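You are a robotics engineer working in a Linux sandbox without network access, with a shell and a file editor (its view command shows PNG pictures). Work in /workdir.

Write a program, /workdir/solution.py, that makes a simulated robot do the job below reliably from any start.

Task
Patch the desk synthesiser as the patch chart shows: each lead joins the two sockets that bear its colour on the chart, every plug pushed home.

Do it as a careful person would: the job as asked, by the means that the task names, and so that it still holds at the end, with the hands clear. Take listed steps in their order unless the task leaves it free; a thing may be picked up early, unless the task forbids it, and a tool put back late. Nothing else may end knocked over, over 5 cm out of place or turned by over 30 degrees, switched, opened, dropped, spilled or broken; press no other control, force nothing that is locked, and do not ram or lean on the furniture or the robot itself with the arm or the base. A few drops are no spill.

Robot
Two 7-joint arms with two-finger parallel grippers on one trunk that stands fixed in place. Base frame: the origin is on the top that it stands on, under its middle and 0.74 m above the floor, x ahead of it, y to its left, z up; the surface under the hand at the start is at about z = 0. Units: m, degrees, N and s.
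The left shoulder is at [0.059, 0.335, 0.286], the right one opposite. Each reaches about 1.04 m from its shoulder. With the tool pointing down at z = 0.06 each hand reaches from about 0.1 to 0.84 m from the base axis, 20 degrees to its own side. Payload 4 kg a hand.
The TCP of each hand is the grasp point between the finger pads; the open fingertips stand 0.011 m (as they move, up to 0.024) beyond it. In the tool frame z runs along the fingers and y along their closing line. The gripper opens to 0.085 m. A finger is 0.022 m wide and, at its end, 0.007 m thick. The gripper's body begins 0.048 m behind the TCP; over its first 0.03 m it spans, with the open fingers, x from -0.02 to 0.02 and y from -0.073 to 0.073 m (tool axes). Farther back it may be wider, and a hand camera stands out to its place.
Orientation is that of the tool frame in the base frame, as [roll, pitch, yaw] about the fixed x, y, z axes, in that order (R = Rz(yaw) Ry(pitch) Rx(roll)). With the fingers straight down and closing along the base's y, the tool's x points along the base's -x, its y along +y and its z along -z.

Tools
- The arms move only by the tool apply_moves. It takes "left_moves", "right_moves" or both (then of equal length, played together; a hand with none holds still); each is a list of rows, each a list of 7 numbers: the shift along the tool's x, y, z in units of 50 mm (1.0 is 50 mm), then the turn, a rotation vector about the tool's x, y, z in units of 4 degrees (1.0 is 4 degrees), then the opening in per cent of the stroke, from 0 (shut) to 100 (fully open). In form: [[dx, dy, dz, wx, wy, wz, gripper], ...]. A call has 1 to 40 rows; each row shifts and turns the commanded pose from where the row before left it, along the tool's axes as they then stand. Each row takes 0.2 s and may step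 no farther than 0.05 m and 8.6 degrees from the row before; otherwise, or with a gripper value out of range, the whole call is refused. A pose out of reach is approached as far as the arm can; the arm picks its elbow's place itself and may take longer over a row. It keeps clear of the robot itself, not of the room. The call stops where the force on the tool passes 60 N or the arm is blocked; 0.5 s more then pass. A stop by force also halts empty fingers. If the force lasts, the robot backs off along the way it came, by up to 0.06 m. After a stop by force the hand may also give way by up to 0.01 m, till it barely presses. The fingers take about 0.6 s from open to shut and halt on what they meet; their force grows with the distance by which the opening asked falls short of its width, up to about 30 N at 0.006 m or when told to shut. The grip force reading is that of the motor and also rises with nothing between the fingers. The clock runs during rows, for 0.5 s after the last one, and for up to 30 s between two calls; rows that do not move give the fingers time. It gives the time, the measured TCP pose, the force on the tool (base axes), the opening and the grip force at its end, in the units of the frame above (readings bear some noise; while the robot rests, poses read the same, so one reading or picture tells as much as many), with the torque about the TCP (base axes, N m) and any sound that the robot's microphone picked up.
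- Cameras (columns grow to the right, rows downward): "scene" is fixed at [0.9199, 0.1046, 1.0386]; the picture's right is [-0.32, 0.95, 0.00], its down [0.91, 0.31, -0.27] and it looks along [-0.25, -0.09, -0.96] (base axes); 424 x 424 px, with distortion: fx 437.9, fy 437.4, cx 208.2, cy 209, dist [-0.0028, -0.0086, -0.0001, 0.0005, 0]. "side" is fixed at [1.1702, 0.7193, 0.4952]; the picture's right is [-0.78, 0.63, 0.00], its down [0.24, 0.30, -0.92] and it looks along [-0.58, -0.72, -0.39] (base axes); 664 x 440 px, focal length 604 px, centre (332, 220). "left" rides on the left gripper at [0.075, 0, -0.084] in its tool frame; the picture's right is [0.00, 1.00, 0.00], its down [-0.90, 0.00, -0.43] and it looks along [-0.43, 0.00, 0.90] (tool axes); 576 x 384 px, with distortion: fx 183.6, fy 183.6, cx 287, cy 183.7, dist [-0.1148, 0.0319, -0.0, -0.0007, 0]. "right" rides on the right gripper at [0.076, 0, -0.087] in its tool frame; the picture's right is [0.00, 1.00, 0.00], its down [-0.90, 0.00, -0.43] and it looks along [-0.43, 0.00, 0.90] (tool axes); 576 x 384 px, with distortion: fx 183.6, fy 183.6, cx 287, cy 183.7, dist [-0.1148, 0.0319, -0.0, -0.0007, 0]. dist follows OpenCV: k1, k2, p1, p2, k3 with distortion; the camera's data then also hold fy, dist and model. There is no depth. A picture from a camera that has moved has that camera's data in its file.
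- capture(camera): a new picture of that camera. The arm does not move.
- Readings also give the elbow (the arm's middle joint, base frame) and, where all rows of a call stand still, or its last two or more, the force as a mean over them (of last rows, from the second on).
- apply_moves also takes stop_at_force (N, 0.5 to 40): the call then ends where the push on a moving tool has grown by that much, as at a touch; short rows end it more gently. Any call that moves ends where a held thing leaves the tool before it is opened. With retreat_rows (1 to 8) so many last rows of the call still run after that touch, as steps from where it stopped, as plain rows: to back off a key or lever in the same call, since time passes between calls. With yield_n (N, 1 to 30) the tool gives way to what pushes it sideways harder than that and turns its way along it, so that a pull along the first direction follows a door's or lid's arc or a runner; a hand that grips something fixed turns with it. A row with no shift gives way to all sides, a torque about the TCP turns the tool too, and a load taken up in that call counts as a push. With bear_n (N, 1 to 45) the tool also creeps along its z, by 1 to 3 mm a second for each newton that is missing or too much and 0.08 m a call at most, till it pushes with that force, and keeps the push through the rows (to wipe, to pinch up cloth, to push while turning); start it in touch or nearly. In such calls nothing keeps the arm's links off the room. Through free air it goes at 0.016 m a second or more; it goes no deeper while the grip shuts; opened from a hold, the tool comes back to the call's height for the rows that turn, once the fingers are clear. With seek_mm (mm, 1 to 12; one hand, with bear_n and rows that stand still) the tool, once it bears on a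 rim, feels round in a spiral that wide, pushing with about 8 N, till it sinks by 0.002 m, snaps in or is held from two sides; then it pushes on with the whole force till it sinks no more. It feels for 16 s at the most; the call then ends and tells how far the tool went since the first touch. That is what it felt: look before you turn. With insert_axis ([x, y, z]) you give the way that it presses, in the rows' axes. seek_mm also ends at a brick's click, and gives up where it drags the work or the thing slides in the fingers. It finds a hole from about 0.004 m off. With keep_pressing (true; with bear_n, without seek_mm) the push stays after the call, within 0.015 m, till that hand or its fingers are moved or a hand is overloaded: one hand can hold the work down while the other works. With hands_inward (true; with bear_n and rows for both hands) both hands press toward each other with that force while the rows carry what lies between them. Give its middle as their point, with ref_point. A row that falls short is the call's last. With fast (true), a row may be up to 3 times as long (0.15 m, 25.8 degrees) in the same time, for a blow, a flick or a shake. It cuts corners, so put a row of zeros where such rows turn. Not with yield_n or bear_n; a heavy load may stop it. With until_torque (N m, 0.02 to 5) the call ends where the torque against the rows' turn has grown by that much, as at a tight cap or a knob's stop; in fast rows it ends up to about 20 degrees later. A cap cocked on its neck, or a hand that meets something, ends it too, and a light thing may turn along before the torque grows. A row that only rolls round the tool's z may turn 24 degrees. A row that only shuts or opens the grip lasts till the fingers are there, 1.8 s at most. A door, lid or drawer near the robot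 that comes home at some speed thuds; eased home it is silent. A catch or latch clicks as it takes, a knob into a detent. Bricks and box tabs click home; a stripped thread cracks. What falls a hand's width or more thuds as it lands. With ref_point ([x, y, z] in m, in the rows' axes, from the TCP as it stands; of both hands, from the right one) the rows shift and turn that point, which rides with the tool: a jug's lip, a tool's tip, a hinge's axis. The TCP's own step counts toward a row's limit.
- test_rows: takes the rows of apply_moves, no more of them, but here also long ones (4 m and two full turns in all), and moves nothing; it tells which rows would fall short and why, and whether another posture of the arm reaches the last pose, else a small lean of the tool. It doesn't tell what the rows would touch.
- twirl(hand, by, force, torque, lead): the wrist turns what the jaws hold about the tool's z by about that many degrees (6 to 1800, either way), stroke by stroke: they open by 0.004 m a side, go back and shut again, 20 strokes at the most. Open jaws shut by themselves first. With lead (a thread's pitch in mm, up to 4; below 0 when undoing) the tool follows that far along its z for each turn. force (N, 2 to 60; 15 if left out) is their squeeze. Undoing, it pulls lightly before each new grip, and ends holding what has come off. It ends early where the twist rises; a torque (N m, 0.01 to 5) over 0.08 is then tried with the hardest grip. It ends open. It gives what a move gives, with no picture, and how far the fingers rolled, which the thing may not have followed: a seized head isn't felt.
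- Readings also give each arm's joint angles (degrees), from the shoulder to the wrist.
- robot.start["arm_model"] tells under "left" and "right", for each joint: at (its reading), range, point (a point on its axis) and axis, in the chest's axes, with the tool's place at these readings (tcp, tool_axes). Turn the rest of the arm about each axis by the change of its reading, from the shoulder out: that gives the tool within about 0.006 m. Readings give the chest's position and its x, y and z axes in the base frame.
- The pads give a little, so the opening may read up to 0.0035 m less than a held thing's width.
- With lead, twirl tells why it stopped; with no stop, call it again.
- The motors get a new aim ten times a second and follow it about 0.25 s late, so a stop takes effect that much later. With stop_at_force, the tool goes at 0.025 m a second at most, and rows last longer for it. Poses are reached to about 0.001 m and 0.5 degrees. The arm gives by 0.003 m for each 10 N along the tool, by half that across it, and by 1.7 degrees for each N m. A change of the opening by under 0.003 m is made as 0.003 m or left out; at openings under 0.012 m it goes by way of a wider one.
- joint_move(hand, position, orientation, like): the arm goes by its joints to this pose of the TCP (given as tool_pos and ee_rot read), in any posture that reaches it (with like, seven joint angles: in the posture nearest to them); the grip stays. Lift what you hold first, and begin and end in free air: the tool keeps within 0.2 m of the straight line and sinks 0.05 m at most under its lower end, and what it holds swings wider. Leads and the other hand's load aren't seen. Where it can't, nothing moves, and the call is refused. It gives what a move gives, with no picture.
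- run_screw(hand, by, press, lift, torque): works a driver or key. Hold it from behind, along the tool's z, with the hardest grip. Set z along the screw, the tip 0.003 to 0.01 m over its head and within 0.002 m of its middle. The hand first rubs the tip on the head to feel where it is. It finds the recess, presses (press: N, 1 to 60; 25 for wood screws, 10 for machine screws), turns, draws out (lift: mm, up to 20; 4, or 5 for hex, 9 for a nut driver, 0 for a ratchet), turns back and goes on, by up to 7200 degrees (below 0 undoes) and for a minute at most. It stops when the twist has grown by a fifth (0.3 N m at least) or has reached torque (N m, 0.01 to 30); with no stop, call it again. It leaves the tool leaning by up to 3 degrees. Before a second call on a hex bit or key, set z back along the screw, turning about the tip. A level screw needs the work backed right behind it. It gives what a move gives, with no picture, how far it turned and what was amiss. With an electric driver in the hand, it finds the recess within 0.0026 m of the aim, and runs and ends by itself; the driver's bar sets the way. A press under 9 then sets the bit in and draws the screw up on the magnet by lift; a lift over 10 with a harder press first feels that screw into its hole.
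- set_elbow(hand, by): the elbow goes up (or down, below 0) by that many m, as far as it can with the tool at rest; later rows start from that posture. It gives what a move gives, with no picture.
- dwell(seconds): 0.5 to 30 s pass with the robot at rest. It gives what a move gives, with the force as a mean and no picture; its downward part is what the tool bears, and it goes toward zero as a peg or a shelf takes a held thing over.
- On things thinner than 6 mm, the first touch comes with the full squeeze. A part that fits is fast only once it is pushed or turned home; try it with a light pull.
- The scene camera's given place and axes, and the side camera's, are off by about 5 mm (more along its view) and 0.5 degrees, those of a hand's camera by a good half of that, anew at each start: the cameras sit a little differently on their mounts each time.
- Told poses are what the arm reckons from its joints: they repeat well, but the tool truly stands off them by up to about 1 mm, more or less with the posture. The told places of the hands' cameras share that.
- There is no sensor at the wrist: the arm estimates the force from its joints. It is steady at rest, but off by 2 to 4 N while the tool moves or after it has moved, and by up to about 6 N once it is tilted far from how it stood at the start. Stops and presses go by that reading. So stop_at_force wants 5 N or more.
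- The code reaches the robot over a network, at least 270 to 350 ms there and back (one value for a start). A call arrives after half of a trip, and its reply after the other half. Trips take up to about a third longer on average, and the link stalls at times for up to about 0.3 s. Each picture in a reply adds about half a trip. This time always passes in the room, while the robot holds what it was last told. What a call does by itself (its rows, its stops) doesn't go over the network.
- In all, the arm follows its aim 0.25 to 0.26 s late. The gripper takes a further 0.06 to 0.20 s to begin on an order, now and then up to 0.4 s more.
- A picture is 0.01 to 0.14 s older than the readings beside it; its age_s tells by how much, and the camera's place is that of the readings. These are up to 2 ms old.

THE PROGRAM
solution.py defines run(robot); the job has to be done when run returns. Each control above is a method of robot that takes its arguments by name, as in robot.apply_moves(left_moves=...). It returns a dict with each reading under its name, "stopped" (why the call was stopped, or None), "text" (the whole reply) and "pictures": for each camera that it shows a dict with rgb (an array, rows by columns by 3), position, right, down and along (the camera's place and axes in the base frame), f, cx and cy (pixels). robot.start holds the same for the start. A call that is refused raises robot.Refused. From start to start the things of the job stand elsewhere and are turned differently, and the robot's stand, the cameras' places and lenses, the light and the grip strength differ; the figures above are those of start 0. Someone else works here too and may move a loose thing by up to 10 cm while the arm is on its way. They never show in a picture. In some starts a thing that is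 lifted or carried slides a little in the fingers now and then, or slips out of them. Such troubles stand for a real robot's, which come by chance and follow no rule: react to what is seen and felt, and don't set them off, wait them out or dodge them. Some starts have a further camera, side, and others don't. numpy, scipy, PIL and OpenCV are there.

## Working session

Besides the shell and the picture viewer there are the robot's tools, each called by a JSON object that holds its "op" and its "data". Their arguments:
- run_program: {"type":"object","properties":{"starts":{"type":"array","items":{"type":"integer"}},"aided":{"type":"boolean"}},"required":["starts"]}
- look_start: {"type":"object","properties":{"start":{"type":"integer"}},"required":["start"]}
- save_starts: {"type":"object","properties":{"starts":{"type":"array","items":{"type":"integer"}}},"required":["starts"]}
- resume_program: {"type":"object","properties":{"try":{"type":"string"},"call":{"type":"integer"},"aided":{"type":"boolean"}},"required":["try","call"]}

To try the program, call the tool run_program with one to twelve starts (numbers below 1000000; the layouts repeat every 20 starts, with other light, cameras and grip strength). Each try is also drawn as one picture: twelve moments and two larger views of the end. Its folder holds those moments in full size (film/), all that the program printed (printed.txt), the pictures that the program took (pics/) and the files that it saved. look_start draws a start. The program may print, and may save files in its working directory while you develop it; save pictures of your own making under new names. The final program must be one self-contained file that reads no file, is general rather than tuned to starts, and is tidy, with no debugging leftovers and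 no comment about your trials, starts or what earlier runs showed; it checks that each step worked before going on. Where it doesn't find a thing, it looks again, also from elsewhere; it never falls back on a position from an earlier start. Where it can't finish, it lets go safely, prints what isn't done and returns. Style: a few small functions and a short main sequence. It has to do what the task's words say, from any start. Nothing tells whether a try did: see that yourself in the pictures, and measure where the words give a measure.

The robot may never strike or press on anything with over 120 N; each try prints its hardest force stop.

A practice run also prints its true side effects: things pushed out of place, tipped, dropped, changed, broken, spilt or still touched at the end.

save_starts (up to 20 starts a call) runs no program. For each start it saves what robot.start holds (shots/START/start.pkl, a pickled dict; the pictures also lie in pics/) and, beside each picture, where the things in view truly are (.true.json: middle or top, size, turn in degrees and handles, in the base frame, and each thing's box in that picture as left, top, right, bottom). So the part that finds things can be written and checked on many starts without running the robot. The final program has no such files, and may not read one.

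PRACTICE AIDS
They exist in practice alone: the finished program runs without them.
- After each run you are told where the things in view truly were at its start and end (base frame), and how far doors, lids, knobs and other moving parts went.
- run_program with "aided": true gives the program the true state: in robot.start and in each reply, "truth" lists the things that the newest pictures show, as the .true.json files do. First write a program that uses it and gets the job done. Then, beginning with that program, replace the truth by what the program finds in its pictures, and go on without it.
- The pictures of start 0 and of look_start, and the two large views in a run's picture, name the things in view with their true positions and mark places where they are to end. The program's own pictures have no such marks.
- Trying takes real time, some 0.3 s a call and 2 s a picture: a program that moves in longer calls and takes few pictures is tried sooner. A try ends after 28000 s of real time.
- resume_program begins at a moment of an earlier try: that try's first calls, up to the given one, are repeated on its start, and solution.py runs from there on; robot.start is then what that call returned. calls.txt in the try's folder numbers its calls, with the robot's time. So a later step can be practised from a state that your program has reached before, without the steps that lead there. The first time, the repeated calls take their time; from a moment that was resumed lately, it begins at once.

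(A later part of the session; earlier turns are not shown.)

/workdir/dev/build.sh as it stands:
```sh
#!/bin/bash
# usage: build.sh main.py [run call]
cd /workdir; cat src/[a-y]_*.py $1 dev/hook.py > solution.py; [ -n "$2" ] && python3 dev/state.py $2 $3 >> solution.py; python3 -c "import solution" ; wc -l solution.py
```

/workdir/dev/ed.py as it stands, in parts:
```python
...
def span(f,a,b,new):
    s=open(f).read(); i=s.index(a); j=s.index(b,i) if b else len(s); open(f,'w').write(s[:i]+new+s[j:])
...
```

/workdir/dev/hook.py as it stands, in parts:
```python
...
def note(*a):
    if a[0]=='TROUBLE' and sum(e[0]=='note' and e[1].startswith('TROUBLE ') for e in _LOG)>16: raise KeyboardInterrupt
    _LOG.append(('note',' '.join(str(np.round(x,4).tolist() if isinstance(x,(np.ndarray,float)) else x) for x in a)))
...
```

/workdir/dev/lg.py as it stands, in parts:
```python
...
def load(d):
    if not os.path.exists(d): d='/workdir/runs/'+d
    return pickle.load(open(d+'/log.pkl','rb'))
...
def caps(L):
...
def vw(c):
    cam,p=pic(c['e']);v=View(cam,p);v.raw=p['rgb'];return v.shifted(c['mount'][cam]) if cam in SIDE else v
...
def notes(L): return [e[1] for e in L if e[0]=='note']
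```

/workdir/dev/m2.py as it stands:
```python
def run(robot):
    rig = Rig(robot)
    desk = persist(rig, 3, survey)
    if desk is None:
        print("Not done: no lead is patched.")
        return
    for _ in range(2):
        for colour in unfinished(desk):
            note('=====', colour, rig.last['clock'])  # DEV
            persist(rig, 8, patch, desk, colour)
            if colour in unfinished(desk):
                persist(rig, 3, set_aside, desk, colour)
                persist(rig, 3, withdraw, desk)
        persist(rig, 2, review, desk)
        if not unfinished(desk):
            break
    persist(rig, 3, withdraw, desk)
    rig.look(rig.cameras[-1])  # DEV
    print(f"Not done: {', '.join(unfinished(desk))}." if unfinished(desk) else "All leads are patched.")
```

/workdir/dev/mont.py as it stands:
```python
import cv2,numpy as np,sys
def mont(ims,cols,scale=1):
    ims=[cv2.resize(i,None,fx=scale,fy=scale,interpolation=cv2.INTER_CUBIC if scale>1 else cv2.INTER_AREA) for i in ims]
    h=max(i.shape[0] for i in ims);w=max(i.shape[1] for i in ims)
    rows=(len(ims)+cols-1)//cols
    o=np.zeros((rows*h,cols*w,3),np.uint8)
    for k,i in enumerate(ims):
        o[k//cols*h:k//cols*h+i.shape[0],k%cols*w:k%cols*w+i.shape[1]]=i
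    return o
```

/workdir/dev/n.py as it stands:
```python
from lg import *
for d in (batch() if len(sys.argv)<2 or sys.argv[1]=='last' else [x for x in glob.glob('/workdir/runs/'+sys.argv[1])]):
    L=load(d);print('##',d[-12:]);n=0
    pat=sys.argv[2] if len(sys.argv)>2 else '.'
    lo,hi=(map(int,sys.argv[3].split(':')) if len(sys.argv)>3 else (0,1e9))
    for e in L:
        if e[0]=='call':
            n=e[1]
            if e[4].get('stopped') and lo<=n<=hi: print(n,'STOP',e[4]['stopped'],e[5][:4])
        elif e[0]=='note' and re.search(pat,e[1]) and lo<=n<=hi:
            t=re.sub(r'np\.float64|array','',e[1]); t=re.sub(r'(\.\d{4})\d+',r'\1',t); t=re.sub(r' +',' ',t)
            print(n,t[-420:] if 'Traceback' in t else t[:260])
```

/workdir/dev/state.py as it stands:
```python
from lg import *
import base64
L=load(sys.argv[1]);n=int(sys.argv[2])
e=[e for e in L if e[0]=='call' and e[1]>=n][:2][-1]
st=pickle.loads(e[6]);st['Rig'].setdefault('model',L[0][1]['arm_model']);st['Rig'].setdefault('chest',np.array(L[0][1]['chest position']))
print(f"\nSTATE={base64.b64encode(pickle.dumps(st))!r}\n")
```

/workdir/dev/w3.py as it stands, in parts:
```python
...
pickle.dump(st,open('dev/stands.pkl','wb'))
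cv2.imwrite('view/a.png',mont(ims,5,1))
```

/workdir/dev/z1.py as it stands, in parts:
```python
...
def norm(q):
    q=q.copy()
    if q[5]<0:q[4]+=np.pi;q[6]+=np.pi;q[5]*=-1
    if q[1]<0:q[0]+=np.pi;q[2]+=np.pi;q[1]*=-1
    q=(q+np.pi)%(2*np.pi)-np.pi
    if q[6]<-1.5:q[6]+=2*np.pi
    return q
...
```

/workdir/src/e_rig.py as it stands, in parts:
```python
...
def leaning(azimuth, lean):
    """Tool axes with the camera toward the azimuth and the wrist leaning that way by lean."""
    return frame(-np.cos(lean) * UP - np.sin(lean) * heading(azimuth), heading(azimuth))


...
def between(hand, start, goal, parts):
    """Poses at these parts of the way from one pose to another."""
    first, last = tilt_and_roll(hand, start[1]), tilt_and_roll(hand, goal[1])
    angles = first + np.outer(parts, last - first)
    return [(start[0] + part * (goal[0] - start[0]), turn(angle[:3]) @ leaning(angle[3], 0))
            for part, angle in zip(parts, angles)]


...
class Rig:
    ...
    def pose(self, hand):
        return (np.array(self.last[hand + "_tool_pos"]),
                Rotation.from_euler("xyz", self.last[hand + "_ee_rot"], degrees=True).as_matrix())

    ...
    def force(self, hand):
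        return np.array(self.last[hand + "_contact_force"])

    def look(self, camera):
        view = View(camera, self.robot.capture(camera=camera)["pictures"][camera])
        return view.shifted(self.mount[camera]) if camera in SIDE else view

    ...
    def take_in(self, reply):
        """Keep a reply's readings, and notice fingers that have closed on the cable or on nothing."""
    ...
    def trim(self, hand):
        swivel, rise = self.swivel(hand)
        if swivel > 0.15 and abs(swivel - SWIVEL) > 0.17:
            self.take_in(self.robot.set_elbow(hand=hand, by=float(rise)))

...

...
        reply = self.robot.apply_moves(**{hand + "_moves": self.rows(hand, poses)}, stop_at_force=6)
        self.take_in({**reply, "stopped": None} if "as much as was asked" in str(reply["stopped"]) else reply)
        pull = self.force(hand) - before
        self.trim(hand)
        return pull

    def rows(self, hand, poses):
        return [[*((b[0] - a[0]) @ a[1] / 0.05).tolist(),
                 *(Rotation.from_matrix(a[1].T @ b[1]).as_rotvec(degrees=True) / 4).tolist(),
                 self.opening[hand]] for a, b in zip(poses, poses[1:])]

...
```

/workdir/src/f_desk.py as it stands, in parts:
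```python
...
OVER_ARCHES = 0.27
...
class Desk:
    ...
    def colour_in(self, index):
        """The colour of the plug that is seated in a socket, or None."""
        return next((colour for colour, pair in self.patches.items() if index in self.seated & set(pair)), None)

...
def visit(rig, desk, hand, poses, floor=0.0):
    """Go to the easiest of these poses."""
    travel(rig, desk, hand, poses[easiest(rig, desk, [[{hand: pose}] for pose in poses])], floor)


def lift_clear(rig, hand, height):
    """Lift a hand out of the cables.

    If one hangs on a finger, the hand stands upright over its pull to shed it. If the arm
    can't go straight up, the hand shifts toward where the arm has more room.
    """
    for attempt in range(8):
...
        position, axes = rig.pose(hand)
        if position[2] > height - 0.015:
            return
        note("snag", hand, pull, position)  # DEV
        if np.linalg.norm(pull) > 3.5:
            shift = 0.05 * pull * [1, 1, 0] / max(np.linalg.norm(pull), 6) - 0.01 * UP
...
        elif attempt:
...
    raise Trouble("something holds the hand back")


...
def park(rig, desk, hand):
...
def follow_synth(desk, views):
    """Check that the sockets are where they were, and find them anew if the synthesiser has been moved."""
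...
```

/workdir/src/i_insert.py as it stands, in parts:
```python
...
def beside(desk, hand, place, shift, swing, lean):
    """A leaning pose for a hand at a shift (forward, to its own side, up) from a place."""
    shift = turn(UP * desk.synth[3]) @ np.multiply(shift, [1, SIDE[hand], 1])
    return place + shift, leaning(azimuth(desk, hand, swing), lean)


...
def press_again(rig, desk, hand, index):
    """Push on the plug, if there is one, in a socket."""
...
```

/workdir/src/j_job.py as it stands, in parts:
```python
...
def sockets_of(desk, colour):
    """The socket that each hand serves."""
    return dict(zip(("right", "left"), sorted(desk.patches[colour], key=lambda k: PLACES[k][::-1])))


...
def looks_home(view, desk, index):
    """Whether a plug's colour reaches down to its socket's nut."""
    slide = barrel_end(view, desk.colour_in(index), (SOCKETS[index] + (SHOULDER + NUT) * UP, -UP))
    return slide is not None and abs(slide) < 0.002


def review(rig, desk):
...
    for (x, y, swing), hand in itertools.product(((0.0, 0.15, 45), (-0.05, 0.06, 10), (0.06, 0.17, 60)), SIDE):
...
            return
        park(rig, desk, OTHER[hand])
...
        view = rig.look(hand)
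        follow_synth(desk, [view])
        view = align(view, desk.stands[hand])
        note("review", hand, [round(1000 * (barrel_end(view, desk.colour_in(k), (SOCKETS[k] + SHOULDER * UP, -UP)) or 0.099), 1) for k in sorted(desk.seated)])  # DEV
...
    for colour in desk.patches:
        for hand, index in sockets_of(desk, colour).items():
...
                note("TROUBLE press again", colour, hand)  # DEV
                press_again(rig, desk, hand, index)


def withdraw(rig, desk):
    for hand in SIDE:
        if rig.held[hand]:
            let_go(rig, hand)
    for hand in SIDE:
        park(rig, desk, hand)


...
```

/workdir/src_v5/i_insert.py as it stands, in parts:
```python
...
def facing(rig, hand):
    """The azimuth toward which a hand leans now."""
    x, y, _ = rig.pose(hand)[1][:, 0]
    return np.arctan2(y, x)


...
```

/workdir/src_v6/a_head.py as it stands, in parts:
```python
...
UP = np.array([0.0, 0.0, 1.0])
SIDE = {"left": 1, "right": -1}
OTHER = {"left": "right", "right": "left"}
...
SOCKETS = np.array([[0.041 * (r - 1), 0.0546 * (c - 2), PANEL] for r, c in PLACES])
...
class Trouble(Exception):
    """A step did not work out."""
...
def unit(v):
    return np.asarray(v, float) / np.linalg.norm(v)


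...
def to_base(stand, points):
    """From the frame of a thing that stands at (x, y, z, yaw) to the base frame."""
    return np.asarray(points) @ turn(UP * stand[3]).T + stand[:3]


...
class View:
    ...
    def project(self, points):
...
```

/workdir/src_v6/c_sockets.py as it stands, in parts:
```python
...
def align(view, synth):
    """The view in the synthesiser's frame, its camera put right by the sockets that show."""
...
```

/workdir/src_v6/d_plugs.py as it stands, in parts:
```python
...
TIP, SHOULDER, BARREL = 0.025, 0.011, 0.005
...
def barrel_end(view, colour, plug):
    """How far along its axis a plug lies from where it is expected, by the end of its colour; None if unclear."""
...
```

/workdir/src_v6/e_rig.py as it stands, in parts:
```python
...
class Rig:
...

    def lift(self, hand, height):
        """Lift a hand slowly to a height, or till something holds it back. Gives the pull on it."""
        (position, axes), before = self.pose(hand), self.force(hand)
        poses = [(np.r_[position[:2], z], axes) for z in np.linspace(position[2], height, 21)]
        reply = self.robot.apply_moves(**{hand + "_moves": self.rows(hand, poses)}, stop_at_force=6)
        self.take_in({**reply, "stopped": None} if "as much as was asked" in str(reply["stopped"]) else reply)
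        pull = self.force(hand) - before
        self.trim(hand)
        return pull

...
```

```bash
cd /workdir && grep -n "way_out" src/i_insert.py && python3 - <<'E'
import sys; sys.path.insert(0,'dev'); from ed import *
span(E,'    def lift(self, hand, height):','    def rows(self','''    def feel_to(self, hand, goal):
        """Take a hand slowly to a pose, or till something holds it back. Gives the pull on it."""
        poses, before = between(hand, self.pose(hand), goal, np.linspace(0, 1, 21)), self.force(hand)
        reply = self.robot.apply_moves(**{hand + "_moves": self.rows(hand, poses)}, stop_at_force=6)
        self.take_in({**reply, "stopped": None} if "as much as was asked" in str(reply["stopped"]) else reply)
        pull = self.force(hand) - before
        self.trim(hand)
        return pull

''')
span(F,'    for attempt in range(8):\n        pull = rig.lift','    raise Trouble("something holds','''    for attempt in range(8):
        (position, axes), pull = rig.pose(hand), 0 * UP
        if position[2] < height - 0.015:
            pull = rig.feel_to(hand, (np.r_[position[:2], height], axes))
        position, axes = rig.pose(hand)
        if position[2] > height - 0.015:
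            return
        note("snag", hand, pull, position)  # DEV
        if np.linalg.norm(pull) > 3.5:
            shift = 0.05 * pull * [1, 1, 0] / max(np.linalg.norm(pull), 6) - 0.01 * UP
            rig.feel_to(hand, (position + shift, leaning(facing(rig, hand), 0)))
        elif attempt:
            room = unit([0.55 - position[0], 0.1 * SIDE[hand] - position[1], 0])
            rig.feel_to(hand, (position + 0.025 * attempt * room + 0.01 * UP, axes))
''')
span(J,'def review(rig, desk):','def withdraw','''def review(rig, desk):
    """Look at the plugs from the side, and push once more on any that isn't seen to be home."""
    unseen = set(desk.seated)
    for (x, y, swing), hand in itertools.product(((0.0, 0.15, 45), (-0.05, 0.06, 10), (0.06, 0.17, 60)), SIDE):
        if not unseen:
            return
        park(rig, desk, OTHER[hand])
        poses = [beside(desk, hand, desk.synth[:3], [x, y, z], swing + extra, lean)
                 for lean, z, extra in itertools.product((0.6, 0.4), (0.22, 0.25), (0, -15, 15, -30, -50))]
        visit(rig, desk, hand, poses, OVER_ARCHES)
        view = rig.look(hand)
        follow_synth(desk, [view])
        view = align(view, desk.stands[hand])
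        note("review", hand, [round(1000 * (barrel_end(view, desk.colour_in(k), (SOCKETS[k] + SHOULDER * UP, -UP)) or 0.099), 1) for k in sorted(desk.seated)])  # DEV
        unseen = {index for index in unseen if not looks_home(view, desk, index)}
    for colour in desk.patches:
        for hand, index in sockets_of(desk, colour).items():
            if index in unseen:
                note("TROUBLE press again", colour, hand)  # DEV
                press_again(rig, desk, hand, index)


''')
E
grep -n "\.lift(" src/*.py; cat src/b_survey.py src/c_sockets.py
```

```text
78:        way_out = np.r_[drawn_back(pose, 0.035)[0][:2], 0.19], pose[1]
79:        routes += [[{hand: goal, **rest} for goal in (start, drawn_back(pose, -0.015), way_out)] for rest in waiting]
# ---------------------------------------------------------------- synthesiser and chart

def pattern(dark, light):
    """Points of a thing with weights for correlating them with a picture's brightness."""
    dark, light = np.vstack(dark), np.vstack(light)
    weights = np.r_[np.zeros(len(dark)), np.ones(len(light))]
    return np.vstack([dark, light]), unit(weights - weights.mean())


def on_chart(points):
    """From (way up the slope, way across) to the frame at the chart's lower edge."""
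    up, across = np.asarray(points).T[:2]
    return np.stack([-up * np.cos(CHART_SLANT), across, up * np.sin(CHART_SLANT)], axis=-1)


COLUMNS, GAPS, ALONG = np.arange(-2, 3), np.arange(-1.5, 2), np.linspace(-0.07, 0.06, 6)
DISCS = np.array([[0.166 - 0.0582 * r, 0.0778 * (c - 2), 0] for r, c in PLACES])
SYNTH_PATTERN = pattern(
    [KNOBS, KNOBS, lattice([-0.107], np.linspace(-0.13, 0.13, 10), [PANEL]),
     lattice(ALONG, [-0.145, 0.145], [PANEL])],
    [lattice([-0.078, -0.041, 0, 0.041], GAPS * 0.0546, [PANEL]),
     lattice(ALONG, [-0.130, 0.130], [PANEL]), lattice([0.064], COLUMNS * 0.0546, [PANEL])])
CHART_PATTERN = pattern(
    [on_chart(DISCS), on_chart(lattice([0.216, 0.216, 0.258], COLUMNS * 0.0778, [0]))],
    [on_chart(lattice([0.02, 0.078, 0.192, 0.236], COLUMNS * 0.0778, [0])),
     on_chart(lattice([0.05, 0.216], GAPS * 0.0778, [0])),
     on_chart(lattice([0.05, 0.108, 0.166, 0.216], [-0.185, 0.185], [0]))])


def brightness(view, blur):
    return cv2.GaussianBlur(np.minimum(view.grey, 0.9), (0, 0), blur)


def settle_thing(view, thing, stand):
    """The nearby stand at which a pattern fits the picture best. Gives (likeness up to 1, stand)."""
    points, weights = thing
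    image = brightness(view, 1.0)
    scale = np.array([[0.004, 0, 0, 0], [0, 0.004, 0, 0], [0, 0, 0, 0.02]])

    def unlikeness(change):
        values = view.sample(image, to_base(stand + change @ scale, points), 0.6)
        return -weights @ values / (np.linalg.norm(values - values.mean()) + 0.1)
    first = min(lattice(*[np.arange(-3, 4)] * 2, [-1, 0, 1]), key=unlikeness)
    best = minimize(unlikeness, first, method="Nelder-Mead",
                    options={"initial_simplex": first + np.eye(4, 3, -1) / 2, "xatol": 0.05})
    return -best.fun, stand + best.x @ scale


def find_thing(view, thing):
    """Search the table for a pattern. Gives (likeness, stand)."""
    points, weights = thing
    step, margin, image = 0.005, 56, brightness(view, 1.0)
    xs, ys = np.arange(0.1, 0.9, step), np.arange(-0.55, 0.55, step)
    wide = [np.arange(-margin, len(a) + margin) * step + a[0] for a in (xs, ys)]
    maps = {z: view.sample(image, lattice(*wide, [z]), 0.6).reshape(len(wide[0]), -1)
            for z in set(points[:, 2])}
    found = []
    for yaw in np.radians(np.arange(-99, 100, 3)):
        shifts = np.rint(points @ turn(UP * yaw).T / step).astype(int) + margin
        values = np.stack([maps[z][i:i + len(xs), j:j + len(ys)]
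                           for (i, j, _), z in zip(shifts, points[:, 2])])
        score = np.tensordot(weights, values, 1) / (values.std(axis=0) * np.sqrt(len(points)) + 0.1)
        i, j = np.unravel_index(score.argmax(), score.shape)
        found.append((score[i, j], xs[i], ys[j], yaw))
    _, x, y, yaw = max(found)
    return settle_thing(view, thing, np.array([x, y, 0, yaw]))


def read_chart(view, chart):
    """The two sockets of each colour, or None unless the whole chart reads cleanly."""
    spots = lattice([-0.005, 0, 0.005], [-0.005, 0, 0.005], [0])
    rgb = np.stack([view.sample(view.rgb, to_base(chart, on_chart(disc + spots))) for disc in DISCS])
    if np.isnan(rgb).any():
        return None
    rgb = np.median(rgb, axis=1)
    gaps = {colour: hue_gap(rgb[None], colour)[0] for colour in HUES}
    patches = {}
    for k in np.flatnonzero(np.ptp(rgb, axis=1) > 0.35 * rgb.max(axis=1)):
        patches.setdefault(min(HUES, key=lambda colour: gaps[colour][k]), []).append(int(k))
    return patches if patches and all(len(pair) == 2 for pair in patches.values()) else None


# ---------------------------------------------------------------- sockets

def match_nut(view, middle, reach, step):
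    """How like a socket's nut each spot of the panel within reach of a place looks."""
    half, spare = round(0.008 / step), round(reach / step)
    radius = np.hypot(*np.mgrid[-half:half + 1, -half:half + 1]) * step
    nut = np.clip((radius - 0.0062) / 0.0008, -1, 1) + np.clip((radius - 0.002) / 0.0008, -1, 1) / 2
    span = np.arange(-half - spare, half + spare + 1) * step
    seen = view.sample(view.grey, middle + lattice(span, span, [0]), 0).reshape(len(span), -1)
    return cv2.matchTemplate(seen, nut.astype(np.float32), cv2.TM_CCOEFF_NORMED)


def spot_sockets(view, reach):
    """The sockets that show clearly within reach of their expected places: (indices, pixels).

    The view is in the synthesiser's frame.
    """
    indices, pixels = [], []
    for k, socket in enumerate(SOCKETS):
        score = match_nut(view, socket, reach, 0.00025)
        shift = (np.array(np.unravel_index(score.argmax(), score.shape)) - len(score) // 2) * 0.00025
        place = socket + [*shift, 0]
        rim = view.sample(view.grey, place + 0.0076 * np.array([heading(a) for a in np.arange(0, 6.28, 0.1)]), 0)
        if score.max() > 0.6 and np.abs(shift).max() < reach - 0.0001 and rim.min() > 0.7 * np.median(rim) > 0.2:
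            indices.append(k)
            pixels.append(view.project(place))
    return indices, np.reshape(pixels, (-1, 2))


def socket_misfit(view, spotted):
    indices, pixels = spotted
    return (view.project(SOCKETS[indices]) - pixels).ravel() / 0.2


def solve(residuals, spread):
    """Robust least squares for corrections that are expected to lie within this spread of zero."""
    spread = np.asarray(spread)

    def all_residuals(x):
        misfit = residuals(x * spread)
        return np.r_[np.sign(misfit) * 1.5 * np.sqrt(np.log1p((misfit / 1.5) ** 2)), x]
    first = least_squares(lambda x: np.r_[residuals(x * spread), x], np.zeros(len(spread)), loss="soft_l1")
    return least_squares(all_residuals, first.x).x * spread


def fit_mount(views, synth):
    """A hand camera's mounting error and the synthesiser's stand, from several views of it."""
    def placed(x):
        return [view.shifted(x[:6]).within(synth + x[6:]) for view in views]
    x = np.zeros(10)
    for reach in (0.02, 0.008, 0.002):
        spotted = [spot_sockets(view, reach) for view in placed(x)]
        x = solve(lambda x: np.concatenate([socket_misfit(*pair) for pair in zip(placed(x), spotted)]),
                  [0.003, 0.003, 0.005] + [0.006] * 3 + [0.03, 0.03, 0.001, 0.1])
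    if sum(len(indices) >= 5 for indices, _ in spotted) < 3:
        raise Trouble("too few sockets show to calibrate the camera")
    return x[:6], synth + x[6:]


def align(view, synth):
    """The view in the synthesiser's frame, its camera put right by the sockets that show."""
    first = view = view.within(synth)
    for reach in (0.005, 0.002):
        spotted = spot_sockets(view, reach)
        view = first.shifted(solve(lambda x: socket_misfit(first.shifted(x), spotted), [0.001] * 3 + [0.003] * 3))
    note("align", view.camera, len(spotted[0]), np.round(1000 * (view.place - first.place), 1))  # DEV
    return view
```

```bash
cd /workdir && cat > dev/final.py <<'E'
# builds the final file: sources without DEV lines and without the hook
import glob,re,sys
text=''.join(open(f).read() for f in sorted(glob.glob('/workdir/src/[a-y]_*.py')))+open('/workdir/dev/m2.py').read()
lines=[l for l in text.split('\n') if not l.rstrip().endswith('# DEV')]
out='\n'.join(lines).rstrip('\n')+'\n'
assert 'note(' not in out and 'DEV' not in out
open(sys.argv[1],'w').write(out); compile(out,'x','exec')
print(len(lines),'lines; over 120:',[(i+1,len(l)) for i,l in enumerate(lines) if len(l)>120])
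E
python3 dev/final.py /tmp/final.py; python3 -m pyflakes /tmp/final.py 2>&1 | head; dev/build.sh dev/m2.py
```

```text
1582 lines; over 120: [(738, 125), (1266, 122)]
python3.13: No module named pyflakes
1648 solution.py
```

{"op": "run_program", "data": {"starts": [68,50,51,53,54,56]}}

```text
start 68: the program ran to its end; ended at 1393 s after 726 calls; force stops 0; side effects: none; picture: runs/034_start68/film.png
truly, at the start (base frame, m): red patch lead middle [0.462, -0.229, 0.002]; red plug middle [0.463, -0.139, 0.005], turned -158.0 degrees; red plug middle [0.425, -0.146, 0.005], turned -167.0 degrees; yellow patch lead middle [0.7, 0.386, 0.002]; yellow plug middle [0.676, 0.298, 0.005], turned 159.0 degrees; yellow plug middle [0.637, 0.319, 0.005], turned 155.0 degrees; blue patch lead middle [0.536, -0.272, 0.005]; blue plug middle [0.557, -0.189, 0.006], turned -166.0 degrees; blue plug middle [0.529, -0.185, 0.005], turned -171.0 degrees; green patch lead middle [0.47, 0.356, 0.002]; green plug middle [0.493, 0.268, 0.005], turned -177.0 degrees; green plug middle [0.449, 0.268, 0.005], turned -83.0 degrees; orange patch lead middle [0.687, -0.25, 0.002]; orange plug middle [0.704, -0.161, 0.005], turned -173.0 degrees; orange plug middle [0.66, -0.163, 0.005], turned -175.0 degrees; purple patch lead middle [0.608, 0.376, 0.002]
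truly, at the end (base frame, m): red patch lead middle [0.617, -0.008, 0.147]; red plug middle [0.604, -0.045, 0.063], turned 40.0 degrees; red plug middle [0.604, 0.01, 0.063], turned 138.0 degrees; yellow patch lead middle [0.571, 0.005, 0.113]; yellow plug middle [0.563, -0.045, 0.063], turned -57.0 degrees; yellow plug middle [0.522, 0.065, 0.063], turned 4.0 degrees; blue patch lead middle [0.556, 0.074, 0.142]; blue plug middle [0.522, 0.12, 0.063], turned 18.0 degrees; blue plug middle [0.563, 0.01, 0.063], turned -132.0 degrees; green patch lead middle [0.581, 0.14, 0.113]; green plug middle [0.563, 0.065, 0.063], turned -45.0 degrees; green plug middle [0.522, 0.175, 0.063], turned -168.0 degrees; orange patch lead middle [0.627, 0.106, 0.111]; orange plug middle [0.563, 0.12, 0.063], turned -98.0 degrees; orange plug middle [0.604, 0.065, 0.063], turned 21.0 degrees; purple patch lead middle [0.625, 0.168, 0.111]
All leads are patched.

start 50: the program ran to its end; ended at 1290 s after 695 calls; force stops 0; side effects: none; picture: runs/034_start50/film.png
truly, at the start (base frame, m): red patch lead middle [0.456, -0.239, 0.002]; red plug middle [0.424, -0.154, 0.005], turned -137.0 degrees; red plug middle [0.387, -0.179, 0.005], turned -144.0 degrees; yellow patch lead middle [0.662, 0.385, 0.002]; yellow plug middle [0.66, 0.294, 0.005], turned 173.0 degrees; yellow plug middle [0.617, 0.305, 0.005], turned 168.0 degrees; blue patch lead middle [0.569, -0.231, 0.002]; blue plug middle [0.59, -0.142, 0.005], turned -5.0 degrees; blue plug middle [0.546, -0.143, 0.005], turned -176.0 degrees; green patch lead middle [0.479, 0.363, 0.002]; green plug middle [0.495, 0.273, 0.005], turned 179.0 degrees; green plug middle [0.451, 0.276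, 0.005], turned -87.0 degrees; orange patch lead middle [0.685, -0.221, 0.002]; orange plug middle [0.714, -0.134, 0.005], turned 179.0 degrees; orange plug middle [0.67, -0.131, 0.005], turned 177.0 degrees; purple patch lead middle [0.555, 0.396, 0.002]
truly, at the end (base frame, m): red patch lead middle [0.626, -0.006, 0.145]; red plug middle [0.61, -0.043, 0.063], turned 40.0 degrees; red plug middle [0.607, 0.012, 0.063], turned 161.0 degrees; yellow patch lead middle [0.582, 0.025, 0.124]; yellow plug middle [0.57, -0.045, 0.063], turned -74.0 degrees; yellow plug middle [0.521, 0.062, 0.063], turned 173.0 degrees; blue patch lead middle [0.582, 0.076, 0.116]; blue plug middle [0.518, 0.116, 0.063], turned -84.0 degrees; blue plug middle [0.566, 0.009, 0.063], turned 35.0 degrees; green patch lead middle [0.575, 0.14, 0.113]; green plug middle [0.562, 0.064, 0.063], turned -42.0 degrees; green plug middle [0.514, 0.171, 0.063], turned -169.0 degrees; orange patch lead middle [0.623, 0.11, 0.112]; orange plug middle [0.559, 0.119, 0.063], turned -94.0 degrees; orange plug middle [0.603, 0.067, 0.063], turned 26.0 degrees; purple patch lead middle [0.615, 0.177, 0.111]
All leads are patched.

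start 51: the program ran to its end; ended at 1394 s after 712 calls; force stops 0; side effects: none; picture: runs/034_start51/film.png
truly, at the start (base frame, m): red patch lead middle [0.436, -0.308, 0.002]; red plug middle [0.438, -0.217, 0.005], turned -159.0 degrees; red plug middle [0.395, -0.226, 0.005], turned -166.0 degrees; yellow patch lead middle [0.562, 0.345, 0.002]; yellow plug middle [0.603, 0.263, 0.005], turned -160.0 degrees; yellow plug middle [0.56, 0.253, 0.005], turned -164.0 degrees; blue patch lead middle [0.517, -0.302, 0.002]; blue plug middle [0.518, -0.21, 0.005], turned 12.0 degrees; blue plug middle [0.476, -0.222, 0.005], turned -153.0 degrees; green patch lead middle [0.369, 0.335, 0.002]; green plug middle [0.387, 0.246, 0.005], turned 180.0 degrees; green plug middle [0.343, 0.248, 0.005], turned -86.0 degrees; orange patch lead middle [0.579, -0.324, 0.002]; orange plug middle [0.595, -0.235, 0.005], turned -1.0 degrees; orange plug middle [0.551, -0.237, 0.005], turned -172.0 degrees; purple patch lead middle [0.493, 0.313, 0.002]
truly, at the end (base frame, m): red patch lead middle [0.626, -0.072, 0.119]; red plug middle [0.581, -0.04, 0.063], turned -126.0 degrees; red plug middle [0.582, -0.095, 0.063], turned 27.0 degrees; yellow patch lead middle [0.516, -0.047, 0.145]; yellow plug middle [0.498, 0.013, 0.063], turned 162.0 degrees; yellow plug middle [0.541, -0.096, 0.063], turned 42.0 degrees; blue patch lead middle [0.524, 0.02, 0.143]; blue plug middle [0.54, -0.041, 0.063], turned 16.0 degrees; blue plug middle [0.497, 0.068, 0.063], turned -162.0 degrees; green patch lead middle [0.527, 0.069, 0.145]; green plug middle [0.496, 0.123, 0.063], turned -173.0 degrees; green plug middle [0.539, 0.014, 0.063], turned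 20.0 degrees; orange patch lead middle [0.569, 0.056, 0.145]; orange plug middle [0.58, 0.015, 0.063], turned 32.0 degrees; orange plug middle [0.538, 0.069, 0.063], turned -178.0 degrees; purple patch lead middle [0.57, 0.1, 0.148]
All leads are patched.

start 53: the program ran to its end; ended at 1409 s after 717 calls; force stops 0; side effects: none; picture: runs/034_start53/film.png
truly, at the start (base frame, m): red patch lead middle [0.491, -0.261, 0.002]; red plug middle [0.486, -0.17, 0.005], turned -155.0 degrees; red plug middle [0.444, -0.182, 0.005], turned -162.0 degrees; yellow patch lead middle [0.61, 0.356, 0.002]; yellow plug middle [0.652, 0.275, 0.005], turned -158.0 degrees; yellow plug middle [0.609, 0.264, 0.005], turned -163.0 degrees; blue patch lead middle [0.58, -0.251, 0.002]; blue plug middle [0.58, -0.16, 0.005], turned 9.0 degrees; blue plug middle [0.537, -0.171, 0.005], turned -162.0 degrees; green patch lead middle [0.417, 0.338, 0.002]; green plug middle [0.465, 0.261, 0.005], turned -159.0 degrees; green plug middle [0.423, 0.248, 0.005], turned -66.0 degrees; orange patch lead middle [0.666, -0.254, 0.002]; orange plug middle [0.675, -0.164, 0.005], turned -168.0 degrees; orange plug middle [0.632, -0.17, 0.005], turned -170.0 degrees; purple patch lead middle [0.541, 0.4, 0.002]
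truly, at the end (base frame, m): red patch lead middle [0.673, -0.017, 0.119]; red plug middle [0.628, 0.015, 0.063], turned -130.0 degrees; red plug middle [0.63, -0.04, 0.063], turned 25.0 degrees; yellow patch lead middle [0.574, 0.011, 0.145]; yellow plug middle [0.543, 0.066, 0.063], turned 162.0 degrees; yellow plug middle [0.589, -0.042, 0.063], turned 22.0 degrees; blue patch lead middle [0.566, 0.074, 0.144]; blue plug middle [0.587, 0.013, 0.063], turned 35.0 degrees; blue plug middle [0.541, 0.121, 0.063], turned -158.0 degrees; green patch lead middle [0.57, 0.122, 0.144]; green plug middle [0.539, 0.176, 0.063], turned -171.0 degrees; green plug middle [0.585, 0.068, 0.063], turned 39.0 degrees; orange patch lead middle [0.646, 0.111, 0.116]; orange plug middle [0.582, 0.123, 0.063], turned -96.0 degrees; orange plug middle [0.625, 0.07, 0.063], turned 23.0 degrees; purple patch lead middle [0.642, 0.174, 0.108]
All leads are patched.

start 54: the program ran to its end; ended at 1336 s after 718 calls; force stops 0; side effects: none; picture: runs/034_start54/film.png
truly, at the start (base frame, m): red patch lead middle [0.415, -0.313, 0.002]; red plug middle [0.443, -0.226, 0.005], turned -176.0 degrees; red plug middle [0.399, -0.223, 0.005], turned 177.0 degrees; yellow patch lead middle [0.649, 0.303, 0.002]; yellow plug middle [0.645, 0.212, 0.005], turned 172.0 degrees; yellow plug middle [0.603, 0.224, 0.005], turned 167.0 degrees; blue patch lead middle [0.486, -0.307, 0.002]; blue plug middle [0.529, -0.227, 0.005], turned -19.0 degrees; blue plug middle [0.486, -0.216, 0.005], turned 170.0 degrees; green patch lead middle [0.412, 0.322, 0.002]; green plug middle [0.436, 0.235, 0.005], turned -176.0 degrees; green plug middle [0.392, 0.233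, 0.005], turned -82.0 degrees; orange patch lead middle [0.66, -0.297, 0.002]; orange plug middle [0.658, -0.206, 0.005], turned -161.0 degrees; orange plug middle [0.615, -0.218, 0.005], turned -163.0 degrees; purple patch lead middle [0.542, 0.323, 0.002]
truly, at the end (base frame, m): red patch lead middle [0.608, -0.074, 0.117]; red plug middle [0.563, -0.042, 0.063], turned -138.0 degrees; red plug middle [0.564, -0.098, 0.063], turned 34.0 degrees; yellow patch lead middle [0.54, -0.029, 0.124]; yellow plug middle [0.523, -0.098, 0.063], turned -93.0 degrees; yellow plug middle [0.481, 0.012, 0.063], turned 168.0 degrees; blue patch lead middle [0.538, 0.018, 0.128]; blue plug middle [0.481, 0.067, 0.063], turned -89.0 degrees; blue plug middle [0.522, -0.043, 0.063], turned 8.0 degrees; green patch lead middle [0.527, 0.075, 0.137]; green plug middle [0.48, 0.122, 0.063], turned -172.0 degrees; green plug middle [0.522, 0.012, 0.063], turned 20.0 degrees; orange patch lead middle [0.583, 0.051, 0.121]; orange plug middle [0.522, 0.067, 0.063], turned -98.0 degrees; orange plug middle [0.563, 0.012, 0.063], turned 22.0 degrees; purple patch lead middle [0.554, 0.099, 0.148]
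All leads are patched.

start 56: the program ran to its end; ended at 1453 s after 771 calls; force stops 0; side effects: none; picture: runs/034_start56/film.png
truly, at the start (base frame, m): red patch lead middle [0.406, -0.203, 0.002]; red plug middle [0.459, -0.129, 0.005], turned 166.0 degrees; red plug middle [0.418, -0.113, 0.005], turned 159.0 degrees; yellow patch lead middle [0.655, 0.433, 0.002]; yellow plug middle [0.688, 0.348, 0.005], turned -165.0 degrees; yellow plug middle [0.644, 0.342, 0.005], turned -169.0 degrees; blue patch lead middle [0.63, -0.078, 0.002]; blue plug middle [0.7, -0.021, 0.005], turned -5.0 degrees; blue plug middle [0.657, -0.017, 0.005], turned 175.0 degrees; green patch lead middle [0.472, 0.422, 0.002]; green plug middle [0.459, 0.332, 0.005], turned 160.0 degrees; green plug middle [0.418, 0.349, 0.005], turned -106.0 degrees; orange patch lead middle [0.661, -0.196, 0.002]; orange plug middle [0.649, -0.105, 0.005], turned 82.0 degrees; orange plug middle [0.608, -0.122, 0.005], turned 138.0 degrees; purple patch lead middle [0.577, 0.417, 0.002]
truly, at the end (base frame, m): red patch lead middle [0.618, 0.021, 0.093]; red plug middle [0.584, 0.056, 0.063], turned -126.0 degrees; red plug middle [0.58, 0.002, 0.063], turned -166.0 degrees; yellow patch lead middle [0.563, 0.077, 0.114]; yellow plug middle [0.539, 0.004, 0.063], turned -57.0 degrees; yellow plug middle [0.507, 0.117, 0.063], turned -171.0 degrees; blue patch lead middle [0.564, 0.131, 0.115]; blue plug middle [0.543, 0.059, 0.063], turned 33.0 degrees; blue plug middle [0.511, 0.172, 0.063], turned 132.0 degrees; green patch lead middle [0.57, 0.188, 0.116]; green plug middle [0.547, 0.114, 0.063], turned -58.0 degrees; green plug middle [0.515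, 0.227, 0.063], turned -159.0 degrees; orange patch lead middle [0.614, 0.154, 0.116]; orange plug middle [0.552, 0.169, 0.063], turned -73.0 degrees; orange plug middle [0.588, 0.111, 0.063], turned 17.0 degrees; purple patch lead middle [0.611, 0.223, 0.119]
patch: the pin sticks at the socket's mouth
All leads are patched.
```

```bash
cd /workdir; for s in 68 50 51 53 54 56; do echo "--- $s"; python3 dev/n.py "034_start$s" 'TROUBLE|snag|settle|review|real|STOP|follow 0' | cut -c1-200; done
cat > dev/v1.py <<'E'
# montage of the first review picture of each run (hand camera), cropped round the synth
from lg import *
ims=[]
for run in sorted(glob.glob('runs/'+sys.argv[1])):
    L=load(run); c=[c for c in caps(L) if 'review' in c['st']][0]; v=vw(c)
    st=pickle.loads(c['e'][6])['Desk']; px=v.project(to_base(st['synth'],[0,0,0.06])).astype(int)
    im=np.pad(v.raw,((200,200),(200,200),(0,0)))[px[1]+200-70:px[1]+200+70,px[0]+200-105:px[0]+200+105]
    im=cv2.resize(im,None,fx=2.4,fy=2.4,interpolation=cv2.INTER_CUBIC); cv2.putText(im,run[9:],(4,18),0,0.6,(255,255,0),2); ims.append(im)
while len(ims)%3: ims.append(ims[0]*0)
cv2.imwrite('view/a.png',np.vstack([np.hstack(ims[i:i+3]) for i in range(0,len(ims),3)])[...,::-1])
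E
python3 dev/v1.py '034*'
```

```text
--- 68
## /034_start68
711 review left [(-1.7), (-1.5), (-2.0), (-2.5), (-1.2), (-2.7), (-2.0), (-2.0), (-1.5), (-2.0), (-0.5), (-2.7)]
721 review right [(-1.7), (-1.7), (-2.2), (-1.2), (-0.7), (-1.7), (-3.0), (-2.5), (-1.2), 99.0, (-2.5), (-7.5)]
726 real 1739 cpu 70
--- 50
## /034_start50
683 review left [(-2.0), (-0.7), (-2.0), (-2.2), (-2.5), (-1.5), (-2.0), (-3.0), (-15.0), (-2.0), (-1.7), (-2.5)]
691 review right [(-1.5), (-1.7), (-2.0), (-2.5), (-2.2), (-2.2), (-2.0), (-2.0), (-2.5), (-1.7), 99.0, (-2.2)]
695 real 1604 cpu 70
--- 51
## /034_start51
694 review left [(-2.2), (-1.5), (-1.2), (4.0), (-0.7), (-1.7), (-2.5), (-1.7), 99.0, (-3.7), (-6.2), (-2.0)]
701 review right [(-2.2), (-2.2), (-2.7), (-2.2), (-1.0), (-2.5), (-3.7), (-3.2), (-2.0), 99.0, 99.0, (-3.2)]
708 review left [(-3.2), (-4.0), (-4.7), (-3.2), (-2.2), (-2.5), (-2.7), (-3.7), (-4.0), (-5.7), (-3.2), (-2.7)]
712 real 1671 cpu 69
--- 53
## /034_start53
125 settle left [-3.1, 20.2, 28.2, 77.4, 170.6, -84.4, -54.8]
707 review left [(-1.5), (-1.7), (-1.0), (6.5), 99.0, (-2.5), (-6.0), (-2.0), (-3.5), (-2.5), (-0.7), (-1.2)]
714 review right [(-1.7), (-2.7), (-2.7), (-2.7), (-2.2), (-2.2), (-3.2), (-3.7), (-2.5), (-2.5), 99.0, (-3.5)]
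717 real 1726 cpu 67
--- 54
## /034_start54
697 review left [(-2.0), (-2.2), (-2.7), (-2.2), (-2.5), (-2.2), (-1.5), (-1.7), (-15.0), 99.0, (-1.5), (-1.7)]
705 review right [(-2.0), (-2.2), (-3.5), (-2.7), (-1.2), (-2.2), (-3.5), (-5.2), (-1.5), 99.0, (-3.5), (-3.2)]
714 review left [(-2.2), (-2.7), (-2.7), (-3.5), (-1.7), (-1.7), (-3.5), (-2.5), (-3.2), (-2.7), (-3.5), (-2.2)]
718 real 1686 cpu 69
--- 56
## /034_start56
263 settle left [4.4, 21.7, 39.9, 77.7, 166.6, -85.3, -51.2]
487 TROUBLE patch the pin sticks at the socket's mouth 890.0
753 review left [(-1.5), (-2.2), (-3.2), (-2.0), (-2.5), (-10.2), (-2.2), (-2.5), (-2.5), (-13.5), (-10.7), (-2.7)]
760 review right [(-1.5), (-2.5), (-2.0), (-0.7), (-1.5), (-2.5), (-2.7), (-8.5), (-0.7), (-1.5), (-15.0), (-2.5)]
768 review left [(-2.7), (-3.2), (-3.7), (-2.5), (-2.7), (-2.0), (-1.2), (-2.5), (-2.2), (-1.7), (-0.7), (-2.0)]
771 real 1814 cpu 73
```

View /workdir/view/a.png

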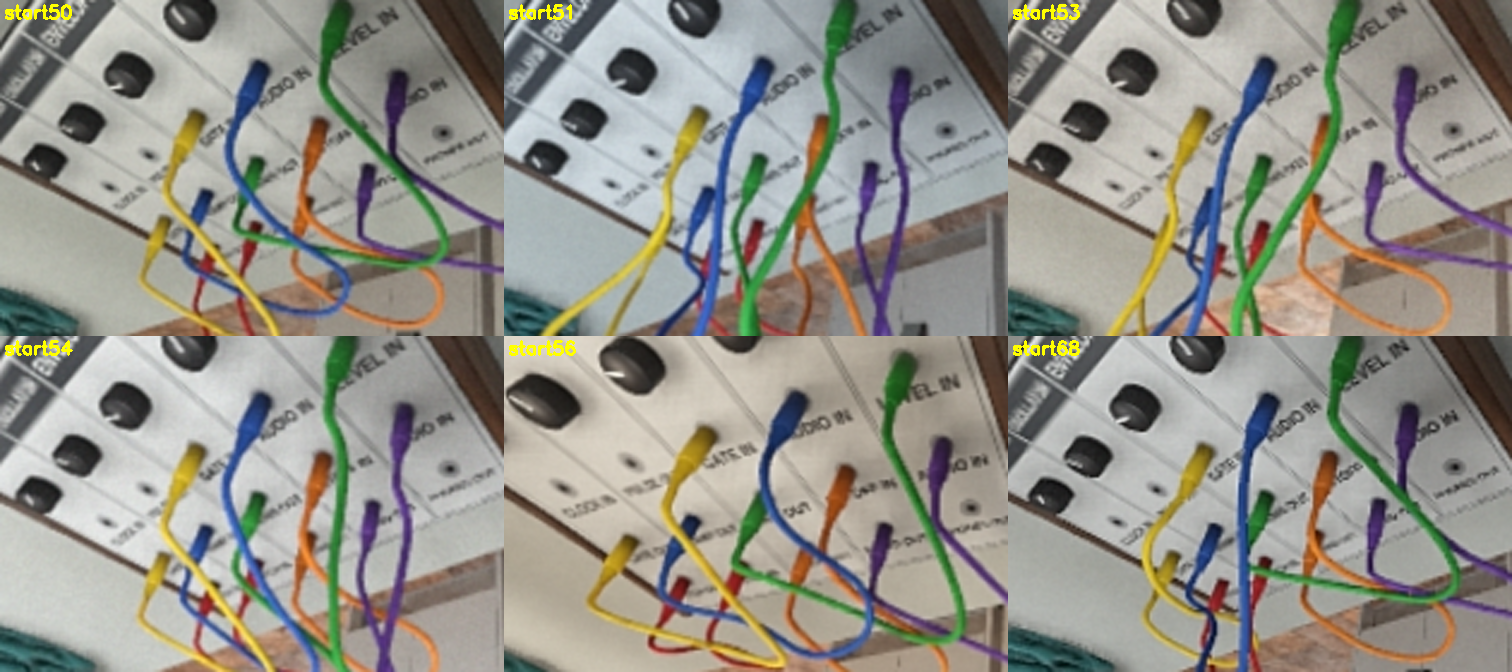

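```bash
cd /workdir && python3 dev/n.py 034_start56 'probe|hold|push|aim|TROUBLE|=====|pinch' 425:520 | cut -c1-200; python3 dev/n.py 033_start49 'probe|hold|push|aim|TROUBLE|=====|pinch' 720:800 | cut -c1-200; cat > dev/v2.py <<'E'
from lg import *
import collections
cnt=collections.Counter()
for run in sorted(glob.glob('runs/03[034]_*')):
    k=0
    for t in notes(load(run)):
        if t.startswith('aim'): 
            if k: cnt[k]+=1
            k=0
        if t.startswith('probe'): k+=1
    cnt[k]+=1
print(sorted(cnt.items()))
E
python3 dev/v2.py
```

```text
## /034_start56
442 hold right 2.3 [9, 9] [-13.6, 43.7, 44.0] [-11.2, 45.5, 46.3]
449 hold left 0.8 [16, 5] [-19.4, 42.5, 40.1] [-18.4, 42.0, 40.4]
455 aim left 0.0 [-0.4, -0.5, -0.0]
457 probe left [0.5, -0.0] [0.2, -0.3, -3.7] [-1.0, 1.0, 2.0]
458 push [0.0, 0.0, -2.1] [-2.0, -1.0, 4.0] False 0.7
459 push [-0.5, -0.1, -3.5] [-1.0, 0.0, 8.0] False -0.6
464 push [-0.1, -0.2, -0.1] [-2.0, 0.0, 6.0] False 11.6
465 push [0.0, -0.8, -0.9] [-2.0, 1.0, 11.0] False 10.9
466 push [-0.3, -0.8, -2.8] [-0.0, 0.0, 13.0] False 9.1
467 push [-0.3, -0.7, -5.7] [1.0, 0.0, 13.0] True 6.2
468 push [-0.3, -0.8, -6.0] [-2.0, 2.0, 23.0] True
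483 aim right 0.0 [-0.2, -0.2, -0.1]
485 probe right [0.5, -0.0] [-0.3, 0.1, -1.6] [1.0, 0.0, 5.0]
486 push [-0.3, -0.1, -0.2] [-1.0, -2.0, 9.0] False 4.8
487 push [-0.5, -0.1, -0.3] [-3.0, -3.0, 14.0] False 4.8
487 TROUBLE patch the pin sticks at the socket's mouth 890.0
494 hold right 0.0 [10, 11] [-11.2, 45.5, 46.3] [-11.5, 44.3, 45.9]
503 aim right 0.001 [-0.3, 0.1, -0.0]
505 probe right [0.5, 0.0] [0.4, 0.2, -2.9] [0.0, 2.0, 3.0]
506 push [0.2, -0.2, -2.3] [-0.0, -2.0, 3.0] False 1.3
507 push [-0.1, -0.1, -4.0] [0.0, -0.0, 4.0] False -0.3
508 push [0.0, 0.2, -0.9] [-2.0, -3.0, 9.0] False 6.3
513 push [-0.1, 0.0, 0.0] [-2.0, -2.0, 4.0] False 10.5
514 push [-0.3, -0.3, -0.1] [-1.0, -0.0, 8.0] False 10.5
515 push [-0.4, -0.2, -0.6] [-1.0, -2.0, 11.0] False 10.0
516 push [-0.6, -0.5, -3.4] [-0.0, -1.0, 12.0] False 7.2
517 push [-0.5, -0.7, -5.3] [-1.0, -1.0, 14.0] True 5.3
518 push [-0.2, -0.6, -5.6] [-3.0, -5.0, 22.0] True
## /033_start49
723 pinch blue right [0.4759, -0.2327, 0.005] [-0.0523, 0.9986, -0.0002] [22] 40 0 0.0008
756 hold right 1.8 [17, 16] [-18.4, 42.0, 40.3] [-20.0, 43.0, 40.1]
763 hold left 2.5 [12, 5] [-13.6, 43.7, 44.0] [-9.6, 44.4, 52.0]
769 aim left 0.0013 [0.4, 0.1, -0.1]
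771 probe left [0.5, -0.0] [0.3, 0.0, 1.5] [-8.0, 3.0, 12.0]
773 probe left [1.5, -0.0] [1.1, -0.1, 0.8] [-5.0, 5.0, 9.0]
775 probe left [-0.7, -0.0] [-1.5, 0.1, 1.5] [-5.0, 4.0, 10.0]
777 probe left [1.7, 0.5] [1.2, 1.1, 1.6] [-6.0, 4.0, 10.0]
779 probe left [0.0, -1.0] [-0.3, -0.7, 1.3] [-4.0, 5.0, 10.0]
781 probe left [2.2, -0.5] [2.1, -1.2, -2.6] [-5.0, 4.0, 5.0]
782 push [-0.3, 0.1, -0.2] [-3.0, 1.0, 11.0] False 3.8
783 push [-0.2, 0.0, -1.1] [-3.0, 2.0, 14.0] False 3.0
783 TROUBLE patch the pin sticks at the socket's mouth 1433.7
796 hold right 1.3 [15, 12] [-20.0, 43.0, 40.1] [-19.6, 42.8, 41.1]
[(0, 1), (1, 159), (2, 30), (3, 10), (4, 2), (5, 3), (6, 1), (8, 2), (11, 1), (14, 1)]
```

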